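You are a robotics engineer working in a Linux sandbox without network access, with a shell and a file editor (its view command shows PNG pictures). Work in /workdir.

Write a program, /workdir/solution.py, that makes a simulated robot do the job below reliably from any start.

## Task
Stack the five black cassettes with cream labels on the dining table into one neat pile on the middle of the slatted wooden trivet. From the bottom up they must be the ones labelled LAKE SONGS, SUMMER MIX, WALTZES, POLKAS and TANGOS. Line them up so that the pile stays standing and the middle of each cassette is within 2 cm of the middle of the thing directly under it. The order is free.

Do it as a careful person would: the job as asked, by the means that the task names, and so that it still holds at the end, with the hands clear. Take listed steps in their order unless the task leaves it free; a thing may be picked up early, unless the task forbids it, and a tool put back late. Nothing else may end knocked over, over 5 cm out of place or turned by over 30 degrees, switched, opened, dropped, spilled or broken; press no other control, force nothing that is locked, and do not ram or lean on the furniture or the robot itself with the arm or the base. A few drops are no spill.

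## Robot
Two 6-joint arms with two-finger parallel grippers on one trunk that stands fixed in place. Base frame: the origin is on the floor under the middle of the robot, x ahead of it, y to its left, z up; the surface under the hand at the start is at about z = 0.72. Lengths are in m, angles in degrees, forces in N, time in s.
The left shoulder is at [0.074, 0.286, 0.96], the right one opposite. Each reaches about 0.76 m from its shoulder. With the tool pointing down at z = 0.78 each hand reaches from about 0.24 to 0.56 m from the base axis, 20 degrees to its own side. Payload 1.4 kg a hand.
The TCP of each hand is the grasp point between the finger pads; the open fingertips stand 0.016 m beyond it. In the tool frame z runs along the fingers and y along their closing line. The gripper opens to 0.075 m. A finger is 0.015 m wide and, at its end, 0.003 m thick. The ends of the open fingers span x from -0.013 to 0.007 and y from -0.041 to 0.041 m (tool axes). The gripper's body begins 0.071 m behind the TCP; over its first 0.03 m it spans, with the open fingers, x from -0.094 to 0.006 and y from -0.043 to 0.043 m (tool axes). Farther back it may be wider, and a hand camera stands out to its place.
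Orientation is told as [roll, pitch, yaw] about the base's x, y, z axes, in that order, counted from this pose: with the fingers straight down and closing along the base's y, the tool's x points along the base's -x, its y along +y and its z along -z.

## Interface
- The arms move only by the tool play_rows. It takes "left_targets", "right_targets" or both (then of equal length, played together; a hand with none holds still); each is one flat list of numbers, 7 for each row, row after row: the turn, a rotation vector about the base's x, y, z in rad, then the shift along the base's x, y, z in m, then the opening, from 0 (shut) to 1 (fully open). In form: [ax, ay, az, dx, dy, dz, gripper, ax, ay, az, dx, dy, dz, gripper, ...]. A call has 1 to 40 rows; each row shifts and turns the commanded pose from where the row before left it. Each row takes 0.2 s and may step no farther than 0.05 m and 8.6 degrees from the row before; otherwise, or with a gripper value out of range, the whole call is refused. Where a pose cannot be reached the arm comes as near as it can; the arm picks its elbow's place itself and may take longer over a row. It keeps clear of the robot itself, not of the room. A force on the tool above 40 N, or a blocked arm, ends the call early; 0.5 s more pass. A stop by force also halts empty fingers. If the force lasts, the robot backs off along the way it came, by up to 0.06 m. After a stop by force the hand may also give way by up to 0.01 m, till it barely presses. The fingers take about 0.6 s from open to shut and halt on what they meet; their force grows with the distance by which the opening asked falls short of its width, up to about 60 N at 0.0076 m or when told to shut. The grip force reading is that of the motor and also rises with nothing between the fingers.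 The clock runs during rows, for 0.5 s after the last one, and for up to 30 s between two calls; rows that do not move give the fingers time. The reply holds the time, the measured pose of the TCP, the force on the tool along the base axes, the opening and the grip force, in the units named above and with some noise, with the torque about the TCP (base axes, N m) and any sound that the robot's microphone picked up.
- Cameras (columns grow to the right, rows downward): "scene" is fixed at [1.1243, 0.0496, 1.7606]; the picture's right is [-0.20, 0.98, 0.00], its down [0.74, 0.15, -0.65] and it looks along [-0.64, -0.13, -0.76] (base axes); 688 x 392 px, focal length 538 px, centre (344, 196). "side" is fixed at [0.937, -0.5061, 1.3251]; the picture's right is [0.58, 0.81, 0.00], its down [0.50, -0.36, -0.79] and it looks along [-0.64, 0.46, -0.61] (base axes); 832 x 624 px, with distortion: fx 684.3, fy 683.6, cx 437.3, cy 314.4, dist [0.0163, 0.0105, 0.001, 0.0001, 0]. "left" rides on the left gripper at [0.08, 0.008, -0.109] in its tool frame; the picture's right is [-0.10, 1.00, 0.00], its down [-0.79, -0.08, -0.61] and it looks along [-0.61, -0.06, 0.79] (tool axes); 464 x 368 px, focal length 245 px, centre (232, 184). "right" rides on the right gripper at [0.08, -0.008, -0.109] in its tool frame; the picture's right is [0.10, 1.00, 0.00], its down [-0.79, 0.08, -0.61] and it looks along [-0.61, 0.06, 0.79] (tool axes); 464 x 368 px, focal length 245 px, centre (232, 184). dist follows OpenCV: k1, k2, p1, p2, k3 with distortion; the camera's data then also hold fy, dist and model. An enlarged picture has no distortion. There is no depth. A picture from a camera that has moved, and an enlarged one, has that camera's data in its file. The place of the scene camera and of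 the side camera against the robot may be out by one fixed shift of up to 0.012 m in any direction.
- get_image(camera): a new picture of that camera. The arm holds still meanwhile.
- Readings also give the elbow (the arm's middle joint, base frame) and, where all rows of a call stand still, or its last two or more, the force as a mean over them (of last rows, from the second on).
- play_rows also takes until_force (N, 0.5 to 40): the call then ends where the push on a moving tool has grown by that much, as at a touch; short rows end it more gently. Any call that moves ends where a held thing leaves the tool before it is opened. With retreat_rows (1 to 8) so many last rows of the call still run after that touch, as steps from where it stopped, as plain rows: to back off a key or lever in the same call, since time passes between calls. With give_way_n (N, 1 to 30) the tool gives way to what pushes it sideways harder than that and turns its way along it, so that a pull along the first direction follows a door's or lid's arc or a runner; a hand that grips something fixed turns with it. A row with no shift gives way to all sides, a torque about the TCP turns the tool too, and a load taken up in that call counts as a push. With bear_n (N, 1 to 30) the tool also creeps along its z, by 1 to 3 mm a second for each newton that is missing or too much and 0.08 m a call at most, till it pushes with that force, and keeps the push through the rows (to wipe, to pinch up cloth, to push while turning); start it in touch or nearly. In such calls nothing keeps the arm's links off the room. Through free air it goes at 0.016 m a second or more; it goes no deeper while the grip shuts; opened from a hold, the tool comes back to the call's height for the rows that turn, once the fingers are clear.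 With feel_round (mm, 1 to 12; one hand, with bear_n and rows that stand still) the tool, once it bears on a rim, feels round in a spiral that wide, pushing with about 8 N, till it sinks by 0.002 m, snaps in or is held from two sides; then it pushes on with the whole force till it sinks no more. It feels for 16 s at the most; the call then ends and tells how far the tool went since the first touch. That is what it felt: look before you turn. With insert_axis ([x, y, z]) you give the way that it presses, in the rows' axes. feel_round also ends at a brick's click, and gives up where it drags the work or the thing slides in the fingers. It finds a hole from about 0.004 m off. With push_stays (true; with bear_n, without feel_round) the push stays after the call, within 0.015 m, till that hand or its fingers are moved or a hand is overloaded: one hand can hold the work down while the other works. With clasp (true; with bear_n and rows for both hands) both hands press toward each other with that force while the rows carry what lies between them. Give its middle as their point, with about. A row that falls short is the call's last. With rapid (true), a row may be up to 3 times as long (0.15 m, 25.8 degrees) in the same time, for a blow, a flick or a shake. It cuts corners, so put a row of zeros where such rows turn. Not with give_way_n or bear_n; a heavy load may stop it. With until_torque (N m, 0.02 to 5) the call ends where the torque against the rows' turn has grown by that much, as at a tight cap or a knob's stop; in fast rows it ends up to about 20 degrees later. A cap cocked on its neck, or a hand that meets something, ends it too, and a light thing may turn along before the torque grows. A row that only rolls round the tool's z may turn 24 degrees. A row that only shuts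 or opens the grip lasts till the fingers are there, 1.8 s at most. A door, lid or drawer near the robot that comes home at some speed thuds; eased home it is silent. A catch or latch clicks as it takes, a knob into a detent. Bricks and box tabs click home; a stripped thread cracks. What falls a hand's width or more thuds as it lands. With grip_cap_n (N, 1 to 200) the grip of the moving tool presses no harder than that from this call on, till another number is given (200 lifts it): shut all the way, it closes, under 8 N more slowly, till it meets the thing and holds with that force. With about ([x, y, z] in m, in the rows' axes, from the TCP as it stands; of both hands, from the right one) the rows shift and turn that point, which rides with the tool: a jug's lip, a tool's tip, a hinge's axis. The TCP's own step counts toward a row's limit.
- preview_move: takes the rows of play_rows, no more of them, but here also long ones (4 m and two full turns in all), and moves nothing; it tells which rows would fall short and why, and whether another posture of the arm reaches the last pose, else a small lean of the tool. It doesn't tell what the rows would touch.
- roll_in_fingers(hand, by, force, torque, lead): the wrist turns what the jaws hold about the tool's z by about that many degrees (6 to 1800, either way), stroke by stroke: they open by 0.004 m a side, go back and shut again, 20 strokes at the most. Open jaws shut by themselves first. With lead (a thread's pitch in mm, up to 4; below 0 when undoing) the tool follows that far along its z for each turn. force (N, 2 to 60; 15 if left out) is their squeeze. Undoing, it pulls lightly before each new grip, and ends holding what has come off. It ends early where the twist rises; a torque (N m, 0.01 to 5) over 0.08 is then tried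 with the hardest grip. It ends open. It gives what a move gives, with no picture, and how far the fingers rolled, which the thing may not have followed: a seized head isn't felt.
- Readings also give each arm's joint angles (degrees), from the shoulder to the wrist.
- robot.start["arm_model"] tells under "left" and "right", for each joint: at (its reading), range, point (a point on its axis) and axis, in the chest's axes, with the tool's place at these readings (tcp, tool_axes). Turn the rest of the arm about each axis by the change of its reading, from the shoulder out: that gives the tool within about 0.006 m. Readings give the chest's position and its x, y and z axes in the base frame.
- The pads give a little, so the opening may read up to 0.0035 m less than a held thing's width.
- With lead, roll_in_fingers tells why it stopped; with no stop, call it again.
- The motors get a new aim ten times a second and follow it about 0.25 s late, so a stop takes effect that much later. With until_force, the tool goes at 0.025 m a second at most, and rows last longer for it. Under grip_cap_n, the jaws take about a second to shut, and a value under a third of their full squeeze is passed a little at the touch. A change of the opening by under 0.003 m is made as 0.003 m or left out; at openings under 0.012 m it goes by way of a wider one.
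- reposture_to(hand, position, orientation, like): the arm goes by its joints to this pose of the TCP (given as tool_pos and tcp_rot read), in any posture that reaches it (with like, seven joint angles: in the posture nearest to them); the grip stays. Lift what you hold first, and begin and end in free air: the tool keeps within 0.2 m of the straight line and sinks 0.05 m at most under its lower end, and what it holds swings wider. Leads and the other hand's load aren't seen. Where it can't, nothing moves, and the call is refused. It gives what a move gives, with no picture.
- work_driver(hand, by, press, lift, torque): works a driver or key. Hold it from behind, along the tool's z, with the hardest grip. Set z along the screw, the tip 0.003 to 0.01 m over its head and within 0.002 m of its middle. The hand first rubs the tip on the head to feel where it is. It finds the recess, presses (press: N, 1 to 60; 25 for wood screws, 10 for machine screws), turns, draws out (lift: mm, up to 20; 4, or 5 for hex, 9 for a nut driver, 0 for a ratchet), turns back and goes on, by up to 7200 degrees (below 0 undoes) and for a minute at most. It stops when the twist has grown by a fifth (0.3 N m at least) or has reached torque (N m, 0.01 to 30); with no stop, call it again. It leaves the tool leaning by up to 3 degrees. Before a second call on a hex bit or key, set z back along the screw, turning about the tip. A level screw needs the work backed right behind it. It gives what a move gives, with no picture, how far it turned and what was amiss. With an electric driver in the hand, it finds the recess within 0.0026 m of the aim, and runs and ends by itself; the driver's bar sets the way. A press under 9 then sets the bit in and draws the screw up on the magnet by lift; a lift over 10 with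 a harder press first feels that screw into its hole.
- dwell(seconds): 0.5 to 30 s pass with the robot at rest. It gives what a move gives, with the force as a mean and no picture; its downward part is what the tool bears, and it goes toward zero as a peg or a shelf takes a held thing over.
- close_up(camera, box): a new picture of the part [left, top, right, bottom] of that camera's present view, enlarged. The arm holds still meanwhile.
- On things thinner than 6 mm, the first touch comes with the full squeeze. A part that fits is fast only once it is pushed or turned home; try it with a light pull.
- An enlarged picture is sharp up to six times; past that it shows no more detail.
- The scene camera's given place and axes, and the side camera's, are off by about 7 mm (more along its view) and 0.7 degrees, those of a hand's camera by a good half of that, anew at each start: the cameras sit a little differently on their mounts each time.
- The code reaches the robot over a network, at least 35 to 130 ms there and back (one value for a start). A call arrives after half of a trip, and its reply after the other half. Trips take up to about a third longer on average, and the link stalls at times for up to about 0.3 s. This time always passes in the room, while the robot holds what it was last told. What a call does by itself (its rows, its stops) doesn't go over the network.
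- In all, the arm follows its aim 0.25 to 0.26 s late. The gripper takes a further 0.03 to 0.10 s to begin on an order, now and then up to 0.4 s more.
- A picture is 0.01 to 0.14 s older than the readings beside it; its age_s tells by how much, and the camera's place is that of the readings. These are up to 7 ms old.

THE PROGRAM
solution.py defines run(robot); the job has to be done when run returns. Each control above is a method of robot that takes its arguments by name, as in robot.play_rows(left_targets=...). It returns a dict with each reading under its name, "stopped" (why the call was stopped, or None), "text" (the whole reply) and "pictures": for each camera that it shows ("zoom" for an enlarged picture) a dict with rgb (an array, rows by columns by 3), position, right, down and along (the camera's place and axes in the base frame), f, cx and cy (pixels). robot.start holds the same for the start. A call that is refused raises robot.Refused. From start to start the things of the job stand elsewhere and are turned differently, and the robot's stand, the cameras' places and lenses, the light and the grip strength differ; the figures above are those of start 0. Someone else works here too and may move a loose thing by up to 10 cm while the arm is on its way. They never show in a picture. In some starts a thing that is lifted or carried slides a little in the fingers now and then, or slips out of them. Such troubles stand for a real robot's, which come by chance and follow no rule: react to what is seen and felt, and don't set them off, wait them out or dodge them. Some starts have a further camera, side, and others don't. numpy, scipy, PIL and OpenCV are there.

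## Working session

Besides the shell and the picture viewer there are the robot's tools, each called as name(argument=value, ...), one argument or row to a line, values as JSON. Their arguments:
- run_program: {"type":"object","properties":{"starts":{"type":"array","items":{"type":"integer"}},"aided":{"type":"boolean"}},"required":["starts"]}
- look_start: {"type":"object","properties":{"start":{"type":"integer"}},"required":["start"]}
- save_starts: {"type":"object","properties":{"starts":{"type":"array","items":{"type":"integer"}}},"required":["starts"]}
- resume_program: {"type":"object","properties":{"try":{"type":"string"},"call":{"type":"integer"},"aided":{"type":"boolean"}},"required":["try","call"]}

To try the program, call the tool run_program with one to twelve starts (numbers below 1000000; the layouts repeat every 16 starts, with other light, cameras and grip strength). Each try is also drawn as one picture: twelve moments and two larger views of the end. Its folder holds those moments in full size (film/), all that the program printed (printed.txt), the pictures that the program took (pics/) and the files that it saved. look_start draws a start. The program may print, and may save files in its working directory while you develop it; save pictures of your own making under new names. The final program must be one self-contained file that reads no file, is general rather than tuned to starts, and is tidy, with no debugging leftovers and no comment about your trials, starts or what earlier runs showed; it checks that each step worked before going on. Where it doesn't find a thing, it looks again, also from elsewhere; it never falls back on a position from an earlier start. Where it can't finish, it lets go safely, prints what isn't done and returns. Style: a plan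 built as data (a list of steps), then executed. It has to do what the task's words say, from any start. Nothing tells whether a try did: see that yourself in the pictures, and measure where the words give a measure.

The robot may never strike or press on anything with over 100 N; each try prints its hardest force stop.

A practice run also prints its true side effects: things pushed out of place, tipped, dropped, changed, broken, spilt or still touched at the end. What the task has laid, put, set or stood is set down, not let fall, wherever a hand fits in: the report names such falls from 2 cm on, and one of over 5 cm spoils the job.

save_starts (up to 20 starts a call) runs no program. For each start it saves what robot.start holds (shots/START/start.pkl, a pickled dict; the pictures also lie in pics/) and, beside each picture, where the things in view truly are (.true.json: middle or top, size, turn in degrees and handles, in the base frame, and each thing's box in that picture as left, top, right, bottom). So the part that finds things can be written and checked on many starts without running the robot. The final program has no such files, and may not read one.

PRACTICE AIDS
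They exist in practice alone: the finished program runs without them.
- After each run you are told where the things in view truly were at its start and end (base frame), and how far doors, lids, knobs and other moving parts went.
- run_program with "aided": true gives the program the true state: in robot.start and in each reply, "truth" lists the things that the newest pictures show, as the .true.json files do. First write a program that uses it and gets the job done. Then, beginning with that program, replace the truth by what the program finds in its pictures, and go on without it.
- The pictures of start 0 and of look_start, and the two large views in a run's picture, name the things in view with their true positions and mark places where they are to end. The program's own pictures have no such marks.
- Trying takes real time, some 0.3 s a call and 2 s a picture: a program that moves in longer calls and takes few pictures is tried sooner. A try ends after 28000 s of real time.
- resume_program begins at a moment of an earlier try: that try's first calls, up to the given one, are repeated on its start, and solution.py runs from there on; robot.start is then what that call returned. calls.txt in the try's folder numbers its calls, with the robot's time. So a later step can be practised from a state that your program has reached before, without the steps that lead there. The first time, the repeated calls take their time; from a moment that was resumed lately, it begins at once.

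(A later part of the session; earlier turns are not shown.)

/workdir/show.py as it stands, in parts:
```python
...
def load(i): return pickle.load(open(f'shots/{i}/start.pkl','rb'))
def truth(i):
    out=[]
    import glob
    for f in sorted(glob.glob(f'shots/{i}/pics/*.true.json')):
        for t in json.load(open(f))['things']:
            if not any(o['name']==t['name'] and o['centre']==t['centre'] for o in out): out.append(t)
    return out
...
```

View /workdir/pics/a.png

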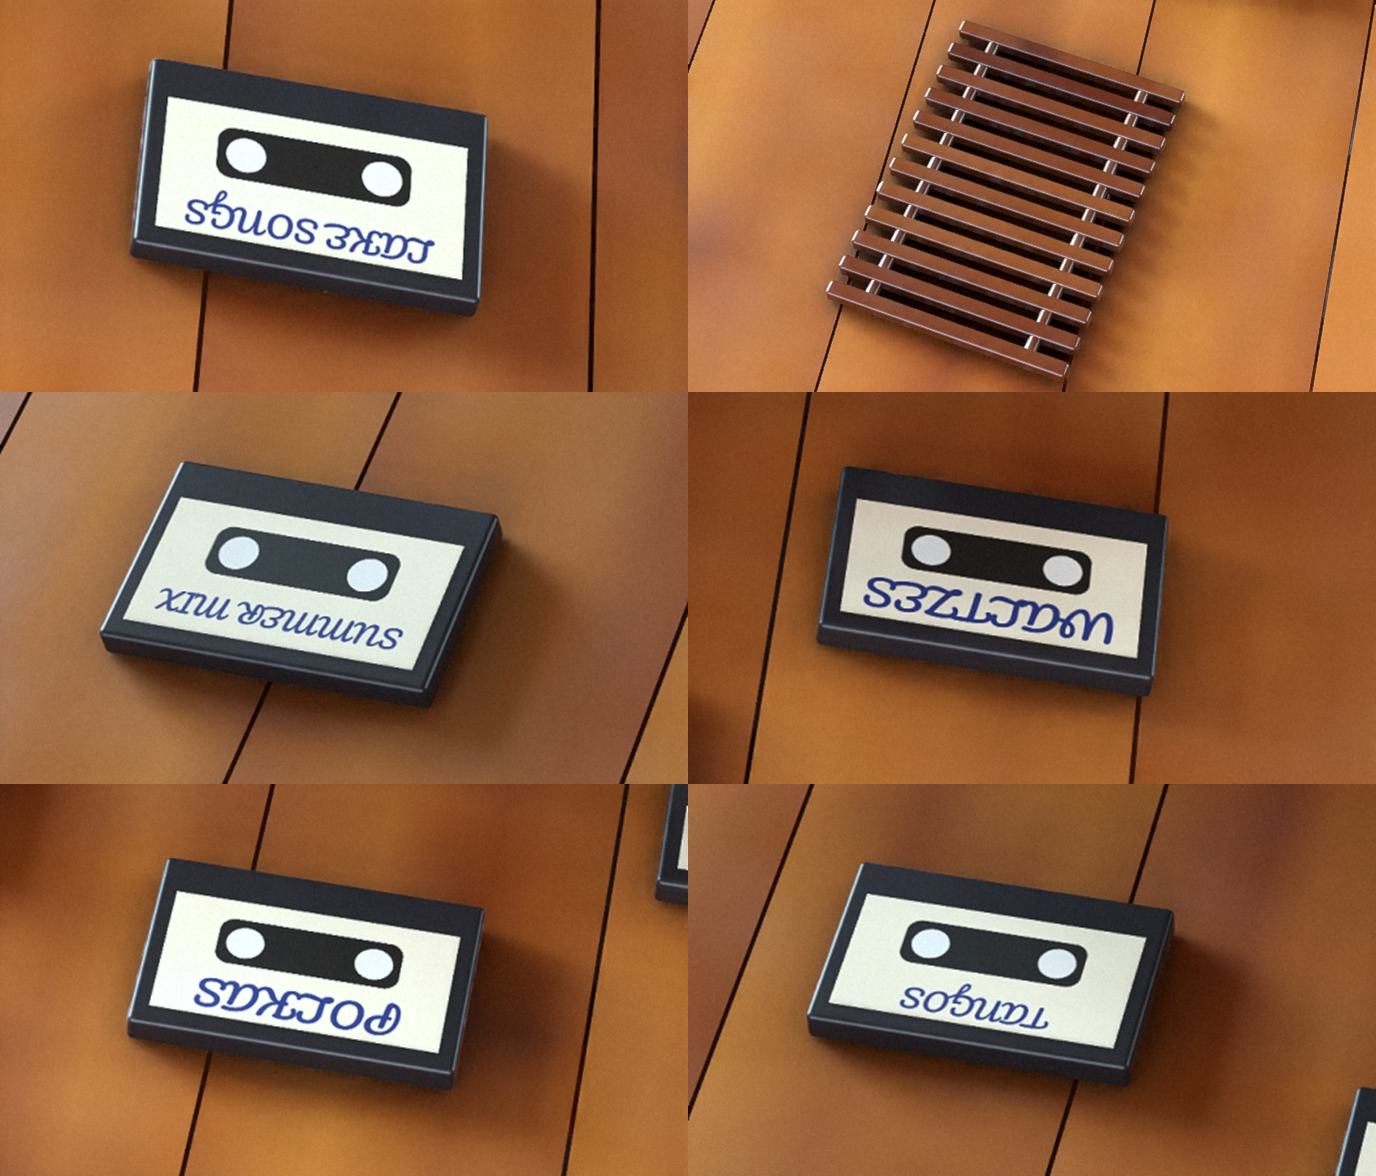

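View /workdir/pics/b.png

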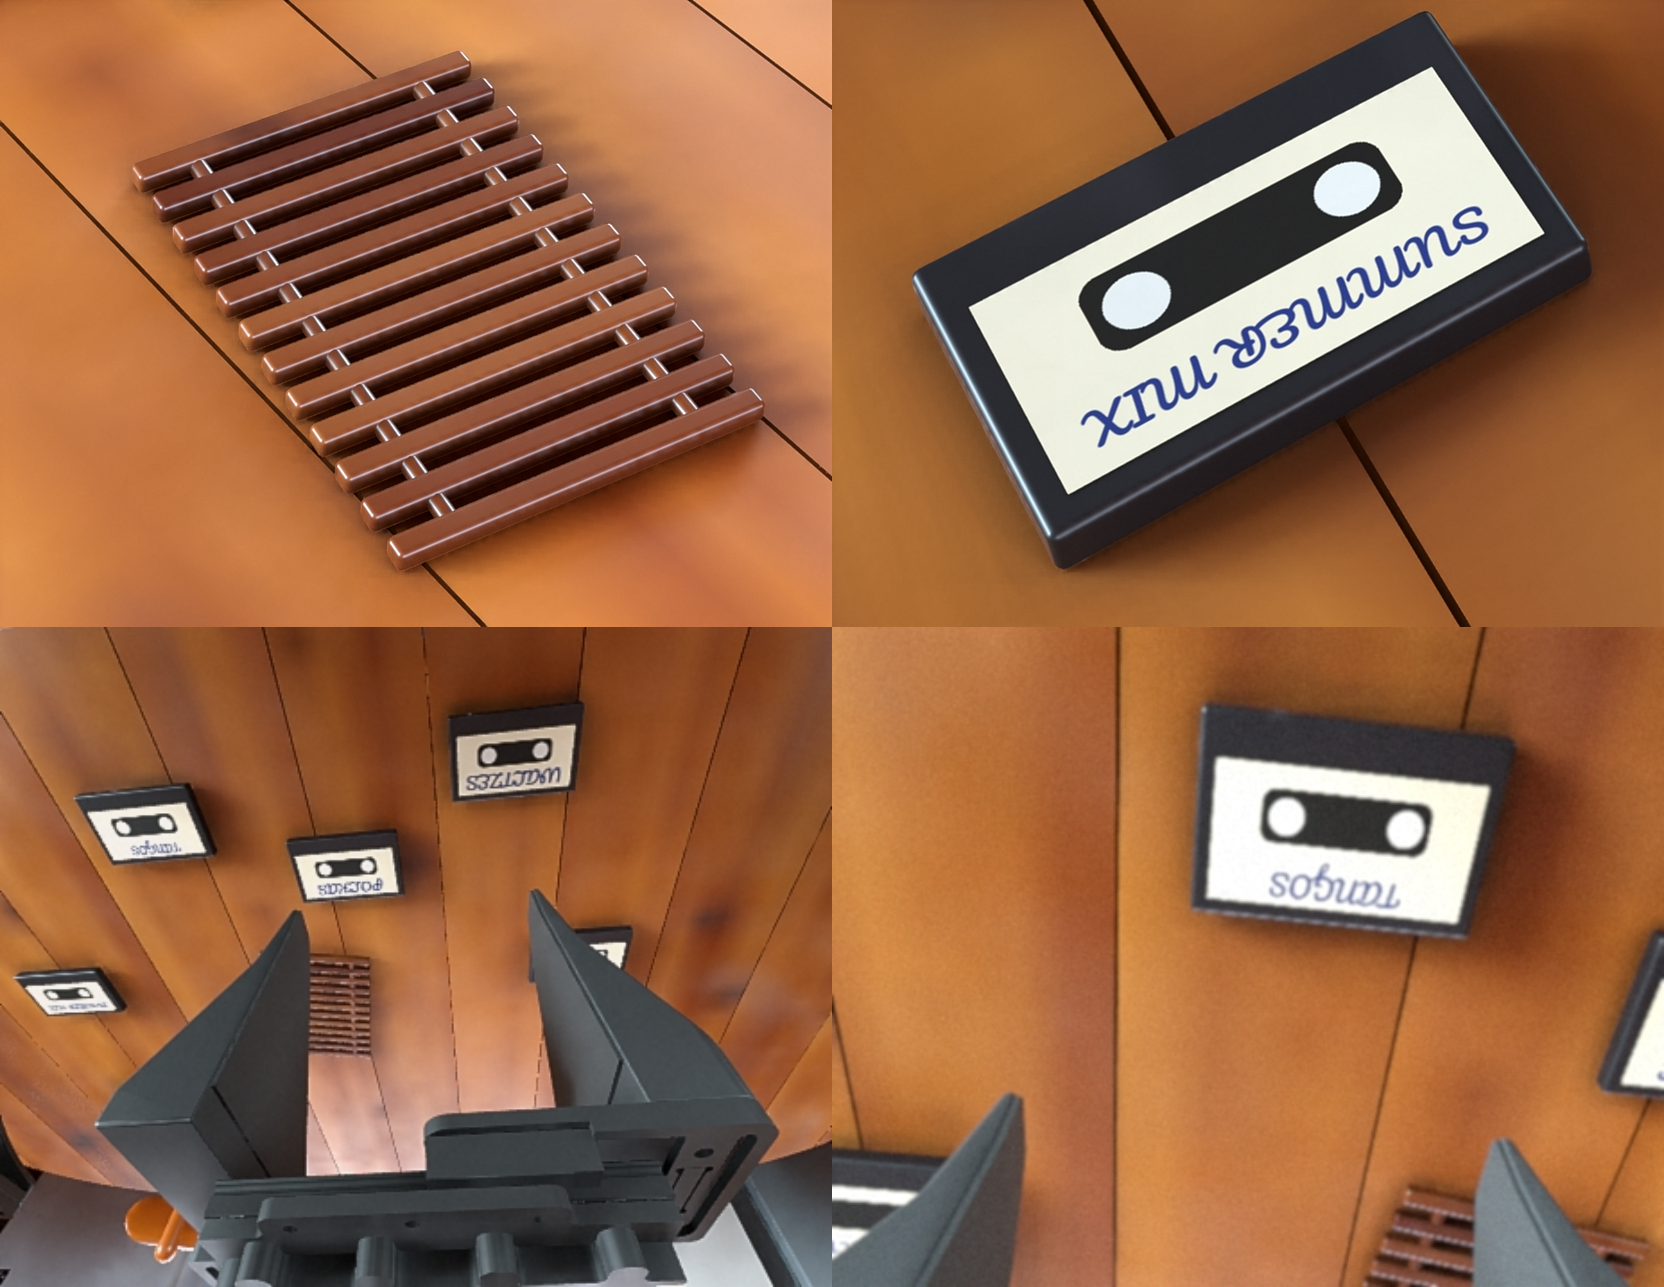

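```bash
cd /workdir; cat > kin.py <<'E'
import numpy as np
from scipy.spatial.transform import Rotation as Ro
DOWN=np.diag([-1.,1.,-1.])
def rot(v): return Ro.from_rotvec(v).as_matrix()
def fk(m,q,chest=np.array([0,0,0.96])):
    R=np.eye(3);p=np.zeros(3)
    for a,pt,at,qi in zip(m['axis'],m['point'],m['at'],q):
        a=np.array(a);pt=np.array(pt)
        if np.linalg.norm(a)<.5: continue
        Ri=rot(a/np.linalg.norm(a)*np.radians(qi-at))
        p=p+R@(pt-Ri@pt);R=R@Ri
    return R@np.array(m['tool_axes']).T,R@np.array(m['tcp'])+p+chest
class Kin:
    def __init__(s,m,chest):
        P=np.array(m['point'])+chest;A=np.array(m['axis']);T=np.array(m['tool_axes']).T;tcp=np.array(m['tcp'])+chest
        s.base=np.r_[P[0,:2],P[1,2]]
        s.off=np.linalg.norm(P[1,:2]-P[0,:2])
        s.l1=np.linalg.norm(P[3]-P[1]);s.l2=np.linalg.norm(P[4]-P[3])
        W=P[5]+A[5]*((P[6]-P[5])@A[5])
        s.l3=np.linalg.norm(W-P[4]);s.w=T.T@(W-tcp)
    def ik(s,R,p):
        W=p+R@s.w;d=W-s.base
        h=np.arctan2(d[1],d[0]);Rl=rot([0,0,-h])@R;z=Rl[:,2]
        yaw=np.arcsin(z[1]);pitch=np.arctan2(z[0],-z[2])
        r=np.hypot(d[0],d[1])-s.off-s.l3*np.sin(pitch);zz=d[2]+s.l3*np.cos(pitch)
        L=np.hypot(r,zz);slack=s.l1+s.l2-L
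        c=np.clip((L*L-s.l1**2-s.l2**2)/(2*s.l1*s.l2),-1,1);bend=np.arccos(c)
        q2=np.arctan2(r,zz)-np.arctan2(s.l2*np.sin(bend),s.l1+s.l2*c)
        N=rot([0,-pitch,0])@rot([yaw,0,0])@DOWN
        M=N.T@Rl;roll=np.arctan2(M[1,0],M[0,0])
        return slack,np.degrees([h,q2,bend+np.radians(13.76),np.pi-pitch-q2-bend-np.radians(13.76),yaw,roll])
def grasp(c,yaw,lean,off,tip_h=0.002):
    """yaw: heading in which the tool leans (camera at the opposite end)"""
    Rz=rot([0,0,yaw]);R=Rz@rot([0,-lean,0])@DOWN
    tip=np.array(c)+Rz@np.array([-off,0,tip_h])
    return R,tip-R@np.array([0.003,0,0.016])
E
cat > reach.py <<'E'
from kin import *;from show import *
s=load(0)
K={h:Kin(s['arm_model'][h],np.array([0,0,.96])) for h in('left','right')}
for h in K:
    print(vars(K[h]))
    q=[20,40,0,80,30,60,40];R,p=fk(s['arm_model'][h],q);print(K[h].ik(R,p))
def ok(h,R,p,sl=0.008):
    slack,q=K[h].ik(R,p)
    return slack>sl and abs(q[3])<85 and abs(q[4])<85 and abs(q[5])<113 and q[2]<170
for i in range(16):
    T=truth(i);tv=[t for t in T if 'trivet' in t['name']][0];c=np.r_[tv['centre'][:2],0.728]
    out=[]
    def minlean(h,y,off=0.025):
        for l in range(-30,60):
            if l>=0 and all(ok(h,*grasp(c+[0,0,dz],np.radians(y),np.radians(l),off)) for dz in (0,0.07)): return l
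        return 99
    ys=range(-60,61,5)
    L=[minlean('left',y) for y in ys];Rr=[minlean('right',y) for y in ys]
    j=np.argmin(np.maximum(L,Rr))
    print(i,c[:2],'left',min(L),ys[np.argmin(L)],'right',min(Rr),ys[np.argmin(Rr)],'both',ys[j],L[j],Rr[j])
    for t in T:
        if t['name']!='cassette':continue
        cc=np.r_[t['centre'][:2],.72];o=''
        for h in K:
            for y in(90,-90):
                ls=[l for l in range(0,51,5) if all(ok(h,*grasp(cc+[0,0,dz],np.radians(y),np.radians(l),.025)) for dz in (0,0.04))]
                if ls:o+=f' {h}{y:+d}:{ls[0]}-{ls[-1]}'
        print('      ',cc[:2],o)
E
python3 reach.py
```

```text
{'base': array([0.06, 0.3 , 0.96]), 'off': np.float64(0.020014244927051308), 'l1': np.float64(0.2639802644138383), 'l2': np.float64(0.2521898094689792), 'l3': np.float64(0.07401867024041138), 'w': array([-4.40003350e-02,  3.77852121e-05, -1.66337663e-01])}
(np.float64(0.08379219634626967), array([-19.99601529,  40.00568401,  79.99066115,  30.01410887,
       -30.00120642, -39.99309728]))
{'base': array([ 0.06, -0.3 ,  0.96]), 'off': np.float64(0.019964969321288727), 'l1': np.float64(0.26399509465139687), 'l2': np.float64(0.252207692190385), 'l3': np.float64(0.07399116030889213), 'w': array([-4.39629476e-02, -1.01354803e-05, -1.66362332e-01])}
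(np.float64(0.08379868916090855), array([19.99717302, 40.00842924, 79.99112931, 30.00715065, 30.00412733,
       39.99643687]))
0 [ 0.547 -0.118] left 32 -45 right 6 -50 both -45 32 6
       [0.49  0.176]  left+90:0-20 left-90:0-50 right+90:45-50
       [ 0.496 -0.404]  right+90:0-25 right-90:0-50
       [0.283 0.102]  left-90:0-50 right+90:0-50
       [ 0.367 -0.048]  left-90:0-50 right+90:0-50
       [ 0.311 -0.216]  left-90:20-50 right+90:0-50 right-90:0-10
1 [0.535 0.003] left 15 -55 right 15 25 both 0 16 17
       [0.468 0.169]  left+90:0-15 left-90:0-50 right+90:35-50
       [ 0.535 -0.197]  right+90:0-50 right-90:0-25
       [0.386 0.15 ]  left+90:0-0 left-90:0-50 right+90:15-50
       [0.325 0.028]  left-90:0-50 right+90:0-50
       [ 0.349 -0.166]  left-90:15-50 right+90:0-50 right-90:0-0
2 [0.525 0.025] left 10 -45 right 16 25 both 25 14 16
       [0.48  0.241]  left+90:0-30 left-90:0-50
       [ 0.476 -0.301]  right+90:0-45 right-90:0-45
       [0.277 0.091]  left-90:0-50 right+90:0-50
       [ 0.353 -0.042]  left-90:0-50 right+90:0-50
       [ 0.387 -0.168]  left-90:20-50 right+90:0-50 right-90:0-5
3 [ 0.555 -0.043] left 24 -50 right 14 15 both -30 24 23
       [0.43  0.256]  left+90:0-30 left-90:0-50 right+90:45-50
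       [ 0.523 -0.389]  right+90:0-30 right-90:0-50
       [0.311 0.169]  left-90:0-50 right+90:10-50
       [ 0.311 -0.024]  left-90:0-50 right+90:0-50
       [ 0.331 -0.3  ]  left-90:40-50 right+90:0-35 right-90:0-35
4 [ 0.67  -0.052] left 47 -35 right 36 15 both -20 48 49
       [0.546 0.268]  left+90:0-40 left-90:0-50
       [ 0.542 -0.27 ]  right+90:0-50 right-90:0-40
       [0.378 0.098]  left-90:0-50 right+90:5-50
       [ 0.477 -0.023]  left-90:10-50 right+90:0-50
       [ 0.402 -0.201]  left-90:30-50 right+90:0-50 right-90:0-15
5 [0.556 0.018] left 17 -45 right 21 20 both 10 21 22
       [0.561 0.255]  left+90:0-25 left-90:0-50
       [ 0.551 -0.26 ]  right+90:0-50 right-90:0-35
       [0.31  0.182]  left+90:0-0 left-90:0-50 right+90:10-50
       [0.312 0.018]  left-90:0-50 right+90:0-50
       [ 0.418 -0.218]  left-90:35-50 right+90:0-50 right-90:0-20
6 [ 0.584 -0.04 ] left 29 -45 right 20 15 both -20 29 27
       [0.513 0.223]  left+90:0-30 left-90:0-50
       [ 0.491 -0.257]  right+90:0-50 right-90:0-35
       [0.326 0.143]  left-90:0-50 right+90:5-50
       [0.431 0.03 ]  left-90:0-50 right+90:0-50
       [ 0.404 -0.199]  left-90:30-50 right+90:0-50 right-90:0-15
7 [0.682 0.013] left 42 -30 right 45 20 both 5 49 49
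       [0.583 0.26 ]  left+90:0-0 left-90:10-20
       [ 0.613 -0.299] 
       [0.482 0.097]  left-90:0-50 right+90:25-50
       [ 0.392 -0.065]  left-90:0-50 right+90:0-50
       [ 0.421 -0.268]  left-90:50-50 right+90:0-45 right-90:0-35
8 [ 0.561 -0.067] left 28 -45 right 13 5 both -40 28 26
       [0.563 0.244]  left+90:0-25 left-90:0-50
       [ 0.478 -0.334]  right+90:0-35 right-90:0-50
       [0.265 0.08 ]  left-90:0-50 right+90:0-50
       [ 0.411 -0.09 ]  left-90:5-50 right+90:0-50
       [ 0.278 -0.242]  left-90:20-50 right+90:0-45 right-90:0-15
9 [ 0.573 -0.042] left 27 -45 right 18 10 both -25 27 26
       [0.565 0.215]  left+90:0-15 left-90:0-50
       [ 0.468 -0.323]  right+90:0-40 right-90:0-45
       [0.322 0.162]  left-90:0-50 right+90:10-50
       [0.425 0.045]  left-90:0-50 right+90:0-50
       [ 0.343 -0.229]  left-90:25-50 right+90:0-50 right-90:0-15
10 [ 0.59  -0.068] left 33 -40 right 19 5 both -30 33 29
       [0.531 0.243]  left+90:0-35 left-90:0-50
       [ 0.447 -0.328]  right+90:0-35 right-90:0-45
       [0.404 0.224]  left+90:0-20 left-90:0-50 right+90:35-50
       [ 0.297 -0.087]  left-90:0-50 right+90:0-50
       [ 0.303 -0.252]  left-90:25-50 right+90:0-45 right-90:0-20
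11 [ 0.595 -0.01 ] left 27 -35 right 25 20 both -5 30 29
       [0.49  0.254]  left+90:0-35 left-90:0-50
       [ 0.554 -0.275]  right+90:0-50 right-90:0-35
       [0.356 0.143]  left-90:0-50 right+90:10-50
       [ 0.42  -0.113]  left-90:15-50 right+90:0-50
       [ 0.466 -0.253]  right+90:0-50 right-90:0-35
12 [0.66  0.016] left 37 -30 right 41 20 both 5 43 44
       [0.605 0.268] 
       [ 0.544 -0.21 ]  right+90:0-50 right-90:0-25
       [0.399 0.235]  left+90:0-25 left-90:0-50 right+90:35-50
       [0.37  0.054]  left-90:0-50 right+90:0-50
       [ 0.39  -0.084]  left-90:0-50 right+90:0-50
13 [ 0.593 -0.013] left 27 -40 right 24 25 both -10 29 30
       [0.55  0.324]  left+90:0-50 left-90:0-40
       [ 0.615 -0.34 ] 
       [0.423 0.146]  left+90:0-5 left-90:0-50 right+90:20-50
       [ 0.393 -0.017]  left-90:0-50 right+90:0-50
       [ 0.403 -0.139]  left-90:15-50 right+90:0-50 right-90:0-0
14 [ 0.557 -0.05 ] left 25 -45 right 14 5 both -35 25 25
       [0.446 0.194]  left+90:0-20 left-90:0-50 right+90:35-50
       [ 0.531 -0.322]  right+90:0-40 right-90:0-50
       [0.359 0.148]  left-90:0-50 right+90:10-50
       [ 0.327 -0.032]  left-90:0-50 right+90:0-50
       [ 0.414 -0.184]  left-90:30-50 right+90:0-50 right-90:0-15
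15 [ 0.593 -0.115] left 40 -45 right 15 20 both -45 40 32
       [0.544 0.32 ]  left+90:0-50 left-90:0-45
       [ 0.511 -0.294]  right+90:0-45 right-90:0-45
       [0.409 0.136]  left+90:0-0 left-90:0-50 right+90:15-50
       [ 0.328 -0.012]  left-90:0-50 right+90:0-50
       [ 0.399 -0.137]  left-90:15-50 right+90:0-50 right-90:0-0
```

```bash
cd /workdir; cat > rect.py <<'E'
import pickle,numpy as np,cv2
from scipy import ndimage as ni
log=pickle.load(open('runs/002_start0/log.pkl','rb'))
T=log[0]['truth'] if False else [{'c':[0.49,0.176]},{'c':[0.547,-0.118]},{'c':[0.496,-0.404]},{'c':[0.283,0.102]},{'c':[0.367,-0.048]},{'c':[0.311,-0.216]}]
def proj(p,X):
    d=X-p['position'];z=d@p['along']
    return p['cx']+p['f']*(d@p['right'])/z-.5,p['cy']+p['f']*(d@p['down'])/z-.5
ims=[]
for k in range(12):
    p=log[k]['pictures']['zoom'];c=T[k%6]['c']
    s=0.0001 if k%6!=1 else 0.00017
    v,u=np.mgrid[-500:500,-700:700]*s
    X=np.stack([c[0]-v,c[1]-u,np.full_like(u,.731 if k%6!=1 else .728)],-1)
    if k%6==1:
        a=np.radians(171);X[...,0]=c[0]+u*np.cos(a)+v*np.sin(a);X[...,1]=c[1]+u*np.sin(a)-v*np.cos(a)
    x,y=proj(p,X)
    im=cv2.remap(p['rgb'],x.astype('f4'),y.astype('f4'),cv2.INTER_CUBIC)
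    cv2.imwrite(f'pics/r{k}.png',im[...,::-1])
    if k%6==1: continue
    g=im[...,1].astype(float);lab,n=ni.label((g>125)&(im[...,2]>110))
    sz=np.bincount(lab.ravel());sz[0]=0;L=sz.argmax();m=ni.binary_fill_holes(lab==L)
    r=cv2.minAreaRect(np.argwhere(m)[:,::-1].astype('f4'))
    cs=[(ni.center_of_mass(lab==j)[::-1],2*np.sqrt(sz[j]/np.pi)) for j in np.argsort(-sz)[1:6] if 5000<sz[j]<20000 and m[lab==j].all()]
    print(k,np.round(r[0],1),np.round(r[1],1),round(r[2],2),[(np.round(np.array(a)-r[0],1),round(b,1)) for a,b in cs])
E
python3 rect.py; python3 -c "
import cv2,numpy as np
cv2.imwrite('pics/a.png',np.vstack([cv2.imread('pics/r8.png'),cv2.imread('pics/r7.png')]))"
```

```text
0 [799.3 475.6] [444.6 886.1] 89.79 [(array([198.9,  64.9]), np.float64(117.7)), (array([-198.2,   66.5]), np.float64(117.7))]
2 [822.4 453. ] [445.7 891.7] 89.79 [(array([200. ,  65.1]), np.float64(118.7)), (array([-199.9,   66.8]), np.float64(118.5))]
3 [816.6 469.8] [442.3 884.3] 89.85 [(array([-198. ,   66.4]), np.float64(115.7)), (array([198.9,  65.5]), np.float64(115.6))]
4 [813.6 467.3] [445.2 886.3] 89.82 [(array([199. ,  65.2]), np.float64(118.0)), (array([-198.5,   66.2]), np.float64(117.8)), (array([ -11. , -136.2]), np.float64(94.1))]
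5 [824.5 463.3] [443.9 887.9] 89.84 [(array([199.1,  65.1]), np.float64(117.9)), (array([-199. ,   66.1]), np.float64(117.5))]
6 [471.5 577. ] [622. 943.] 90.0 [(array([-191.2,   26.5]), np.float64(122.1)), (array([218.9,  26.5]), np.float64(121.7))]
8 [647.5 532.5] [451. 901.] 90.0 [(array([-202.2,   67. ]), np.float64(119.1)), (array([202.6,  66.8]), np.float64(118.9))]
9 [493.  597.7] [455.7 914.9] 89.89 [(array([-205.4,   68.3]), np.float64(120.4)), (array([204.8,  67.4]), np.float64(119.7))]
10 [548. 569.] [912. 456.] 0.0 [(array([-204.7,   67.6]), np.float64(121.1)), (array([204. ,  66.9]), np.float64(121.1))]
11 [592.  581.2] [454.5 906.9] 89.88 [(array([203.3,  67.2]), np.float64(120.1)), (array([-203.8,   67.9]), np.float64(119.8))]
```

View /workdir/pics/a.png

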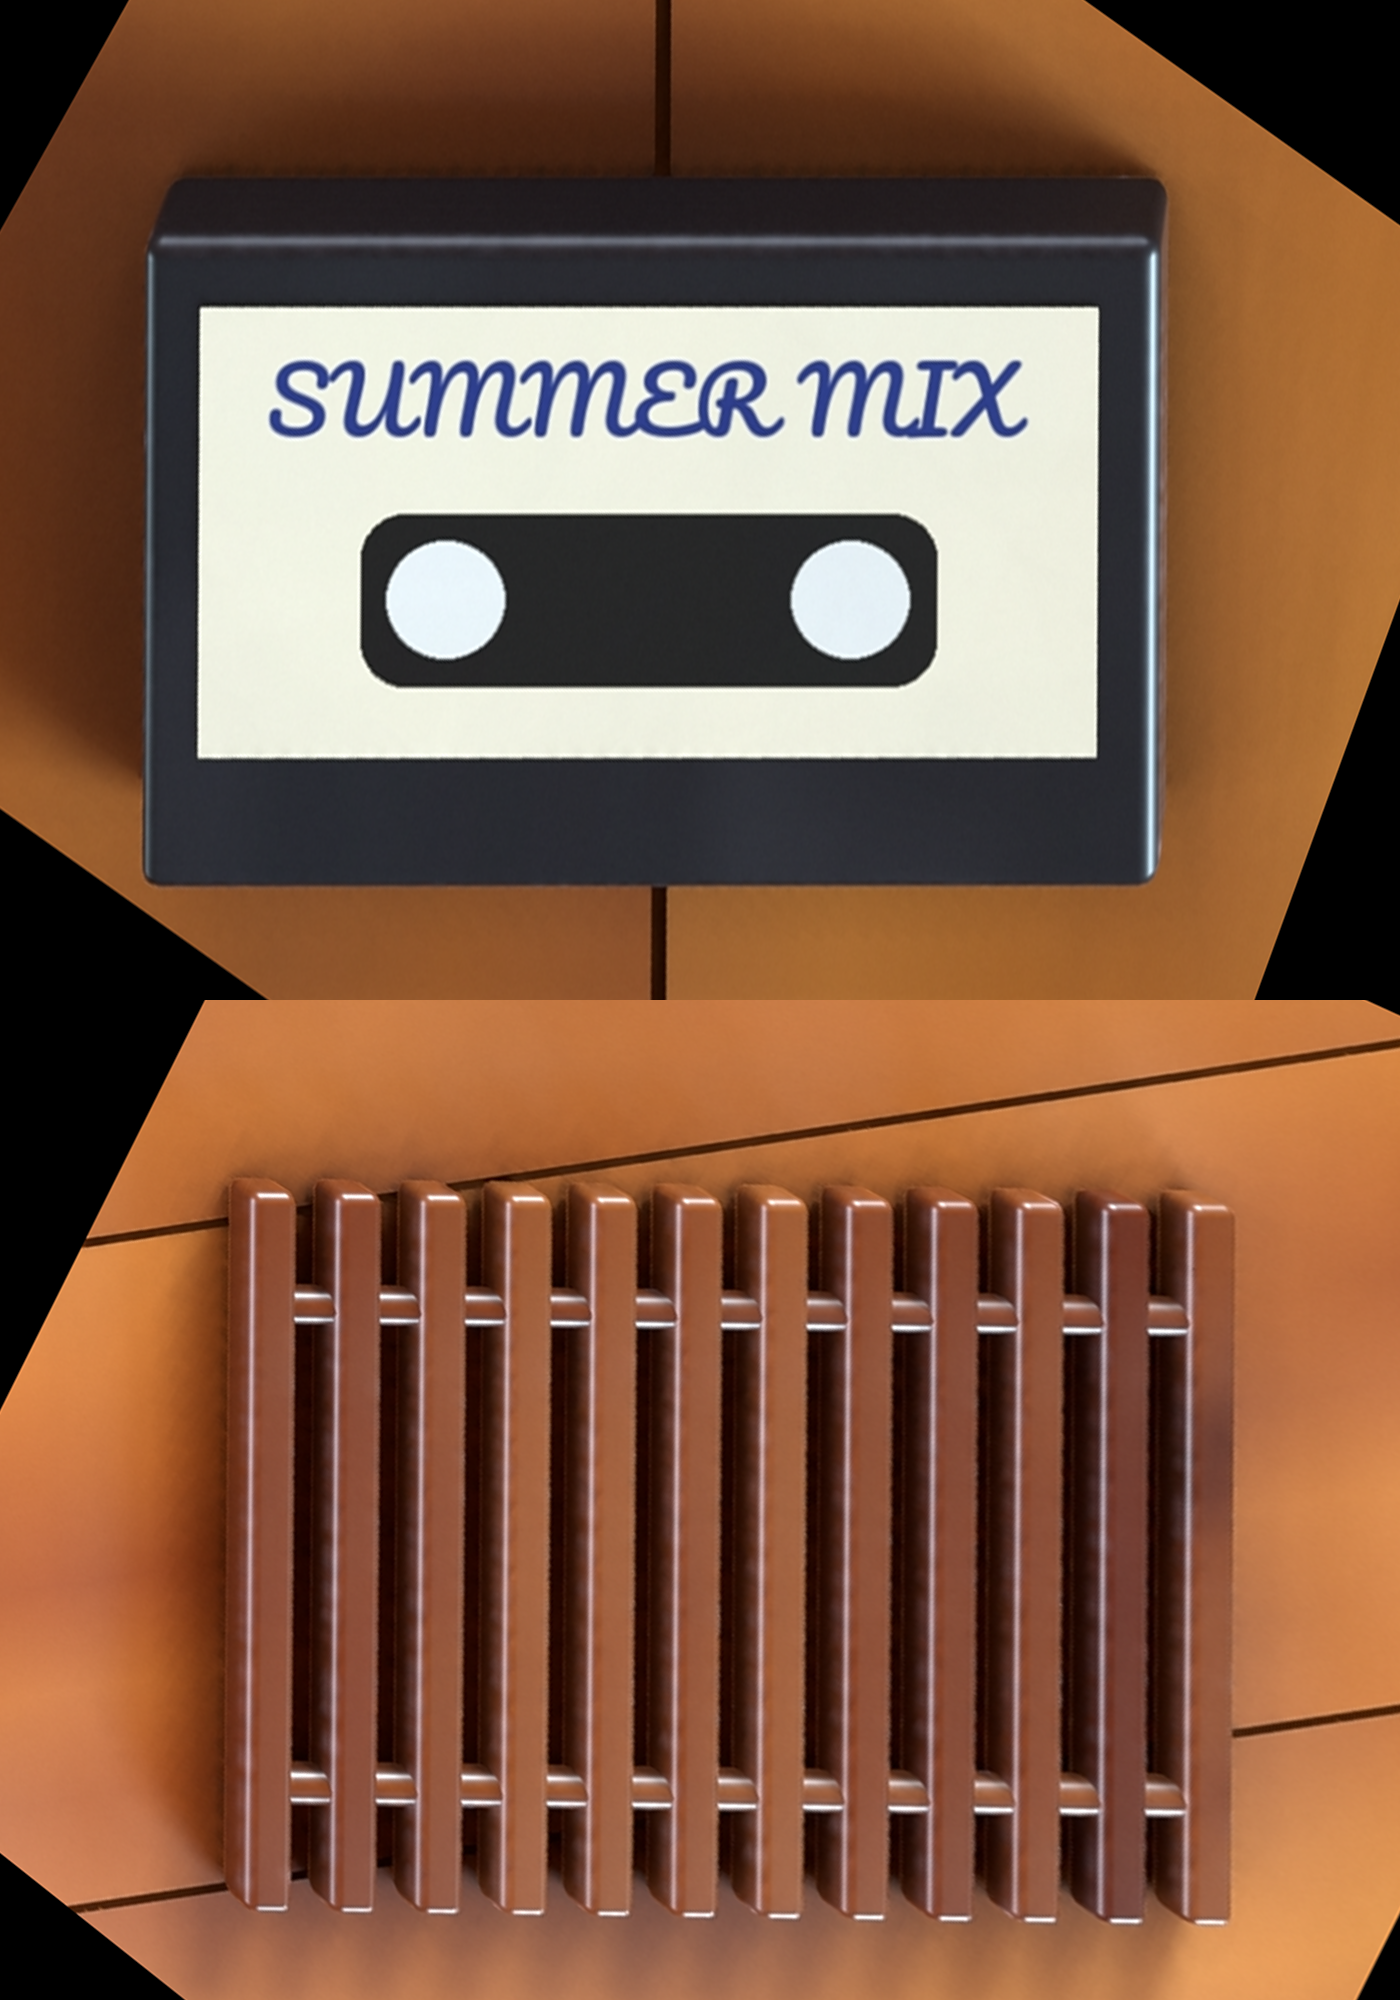

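```bash
cd /workdir; cat > exp.py <<'E'
import numpy as np,pickle
from kin import *
def eul(e): return Ro.from_euler('xyz',e,degrees=True).as_matrix()@DOWN
def lg(R): return Ro.from_matrix(R).as_rotvec()
class A:
    def __init__(s,robot,h,log):
        s.r=robot;s.h=h;st=robot.start;s.R=eul(st[h+'_tcp_rot']);s.p=np.array(st[h+'_tool_pos']);s.g=1;s.log=log
        s.k=Kin(st['arm_model'][h],np.array(st['chest position']))
    def go(s,R,p,step=.03,ang=6,hold=1,quiet=False,**kw):
        dv=lg(R@s.R.T);dp=p-s.p
        n=int(max(1,np.ceil(np.linalg.norm(dp)/step),np.ceil(np.degrees(np.linalg.norm(dv))/ang)))
        rows=[*(dv/n),*(dp/n),s.g]*n+[0,0,0,0,0,0,s.g]*hold
        r=s.r.play_rows(**{s.h+'_targets':[float(x) for x in rows]},**kw)
        s.R,s.p=R,p.copy();s.last=r
        e=np.array(r[s.h+'_tool_pos'])-p;er=np.degrees(lg(eul(r[s.h+'_tcp_rot'])@R.T))
        s.log.append(dict(kind='go',h=s.h,R=R,p=p.copy(),r=r))
        if not quiet: print(s.h,'cmd',np.round(p,4),'err',np.round(e*1e3,1),np.round(er,1),'F',r[s.h+'_ft_force'],'q',r[s.h+'_joint angles'],'w',r[s.h+'_width'],r['stopped'],'slack %.3f'%s.k.ik(R,p)[0])
        return r
    def pic(s,box=None,tag=None,cam=None):
        cam=cam or s.h
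        r=s.r.get_image(camera=cam) if box is None else s.r.close_up(camera=cam,box=box)
        p=list(r['pictures'].values())[0]
        s.log.append(dict(kind='pic',h=s.h,cam=cam,pic=p,tag=tag,r=s.last,truth=r.get('truth')))
E
cat > solution.py <<'E'
import sys;sys.path.insert(0,'/workdir')
from exp import *
def run(robot):
    log=[];L=A(robot,'left',log);Rr=A(robot,'right',log)
    T=robot.start['truth'];cs=[t for t in T if t['name']=='cassette'];tv=[t for t in T if t['name']!='cassette'][0]
    L.go(DOWN,np.array([.27,.45,1.0]))
    for a,ids,y in((Rr,(1,4,3),None),(L,(0,2),None)):
      for i in ids:
        c=np.r_[cs[i]['centre'][:2],.72]
        y={1:-90,4:90,3:90,0:-90,2:-90}[i]
        a.go(DOWN,np.r_[c[0]-.05,c[1],.86])
        for lean in(15,30,45):
            for dz in(.07,.035):
                a.go(*grasp(c+[0,0,dz],np.radians(y),np.radians(lean),.025))
                a.pic(tag=(i,lean,dz));a.pic([112,20,352,230],tag=(i,lean,dz))
        a.go(*grasp(c+[0,0,.1],np.radians(y),np.radians(30),.025))
      c=np.r_[tv['centre'][:2],.728]
      for lean in(35,45):
        a.go(*grasp(c+[0,0,.06],np.radians(-30),np.radians(lean),.025));a.pic(tag=('tv',lean));a.pic(cam='side')
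      if a is Rr:
        for ax in range(3):
            for d in [.002]*3+[-.002]*6+[.002]*3:
                a.go(a.R,a.p+np.eye(3)[ax]*d,hold=0)
        a.go(a.R,a.p);a.go(a.R,a.p)
      a.go(DOWN,np.array([.27,.45*(1 if a is L else -1),1.0]))
    pickle.dump(log,open('log.pkl','wb'))
E
```

```text
(no output)
```

run_program(
  starts=[0],
  aided=true,
)

```text
start 0: the program ran to its end; ended at 137 s after 153 calls; force stops 0; side effects: none; picture: runs/003_start0/film.png
truly, at the start (base frame, m): cassette middle [0.49, 0.176, 0.725], turned -90.0 degrees; slatted trivet middle [0.547, -0.118, 0.724], turned 171.0 degrees; cassette middle [0.496, -0.404, 0.725], turned -90.0 degrees; cassette middle [0.283, 0.102, 0.725], turned -90.0 degrees; cassette middle [0.367, -0.048, 0.725], turned -90.0 degrees; cassette middle [0.311, -0.216, 0.725], turned -90.0 degrees
truly, at the end (base frame, m): cassette middle [0.49, 0.176, 0.725], turned -90.0 degrees; slatted trivet middle [0.547, -0.118, 0.724], turned 171.0 degrees; cassette middle [0.496, -0.404, 0.725], turned -90.0 degrees; cassette middle [0.283, 0.102, 0.725], turned -90.0 degrees; cassette middle [0.367, -0.048, 0.725], turned -90.0 degrees; cassette middle [0.311, -0.216, 0.725], turned -90.0 degrees
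0.8074] err [-1.9  0.4 -4.8] [ 0.5  0.6 -0. ] F [1.5, 0.3, -1.7] q [6.6, 43.4, 0.0, 86.0, 47.6, 60.6, -82.5] w 0.075 None slack 0.099
left cmd [0.49   0.2064 0.7724] err [2.2 0.7 6.3] [ 0.2 -0.6 -0.1] F [0.1, -1.0, 0.6] q [6.4, 45.7, 0.0, 87.9, 42.2, 60.5, -82.7] w 0.075 None slack 0.105
left cmd [0.49   0.2102 0.8054] err [-4.3  1.1 -6.4] [0.4 1.1 0.1] F [-0.8, 0.2, -2.2] q [0.4, 45.6, 0.0, 87.2, 47.8, 45.4, -89.3] w 0.075 None slack 0.101
left cmd [0.49   0.2102 0.7704] err [1.4 0.7 4.6] [ 0.4 -0.3  0.1] F [-3.8, -1.5, 2.8] q [0.5, 48.5, 0.0, 88.2, 42.6, 45.4, -89.2] w 0.075 None slack 0.105
left cmd [0.49   0.2064 0.8374] err [-1.2 -0.  -8.1] [-0.4  0.5 -0.1] F [4.6, 1.2, -1.3] q [6.3, 41.0, 0.0, 83.7, 52.2, 59.8, -82.9] w 0.075 None slack 0.092
left cmd [0.233 0.102 0.86 ] err [-0.3 -0.2 -2. ] [-0.1 -0.1 -0.4] F [2.1, -1.6, -0.2] q [42.5, 11.3, 0.0, 121.0, 47.5, 90.0, 42.1] w 0.075 None slack 0.209
left cmd [0.283  0.1282 0.8082] err [ 0.7 -0.8  3. ] [-0.1 -0.3 -0. ] F [-1.9, 0.7, 1.3] q [37.6, 12.2, 0.0, 131.5, 26.7, 78.2, -51.5] w 0.075 None slack 0.250
left cmd [0.283  0.1282 0.7732] err [ 1.2 -0.9  3.9] [-0.2 -0.4  0. ] F [0.4, -1.5, 1.5] q [37.6, 18.0, 0.0, 134.2, 18.0, 78.3, -51.5] w 0.075 None slack 0.260
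left cmd [0.283  0.1324 0.8074] err [-0.5  0.7 -0.3] [-0.   0.2 -0. ] F [0.4, -2.0, 0.1] q [28.7, 7.6, 0.0, 140.8, 16.2, 64.0, -57.7] w 0.075 None slack 0.285
left cmd [0.283  0.1324 0.7724] err [1.3 0.2 3.7] [-0.2 -0.4  0.1] F [-0.1, -0.4, 3.5] q [28.6, 14.0, 0.0, 143.4, 6.6, 64.0, -57.7] w 0.075 None slack 0.296
left cmd [0.283  0.1362 0.8054] err [0.7 0.7 0.3] [ 0.  -0.1  0.3] F [1.9, -1.3, -1.2] q [18.9, 7.6, 0.0, 147.5, 6.6, 48.1, -63.7] w 0.075 None slack 0.313
left cmd [0.283  0.1362 0.7704] err [-0.8  0.4  2.9] [-0.1 -0.4  0.2] F [0.0, 0.8, 3.5] q [19.1, 15.6, 0.0, 150.0, -4.2, 48.1, -63.6] w 0.075 None slack 0.321
left cmd [0.283  0.1324 0.8374] err [-4.9  1.3 -1.9] [-0.   0.4 -0.1] F [-1.6, 0.5, -2.1] q [29.0, 2.0, 0.0, 138.5, 24.2, 63.9, -57.4] w 0.075 None slack 0.273
left cmd [ 0.5195 -0.1021  0.8048] err [-0.6  0.7  6.4] [-0.7 -0.7 -0.3] F [-6.6, 6.7, 1.0] q [42.3, 64.0, 0.0, 49.7, 30.9, 96.9, 10.0] w 0.075 None slack 0.021
left cmd [ 0.5174 -0.1009  0.8034] err [-1.8  2.4 -5.9] [0.1 0.4 0. ] F [6.1, -4.7, -1.3] q [43.0, 56.9, 0.0, 71.3, 8.0, 99.1, 9.4] w 0.075 None slack 0.062
left cmd [0.27 0.45 1.  ] err [ 0.1 -0.8  1.2] [ 0.1 -0.3  0.1] F [-2.9, -1.7, -2.5] q [-30.5, 4.8, 0.0, 94.7, 80.2, 89.9, -30.4] w 0.075 None slack 0.123
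```

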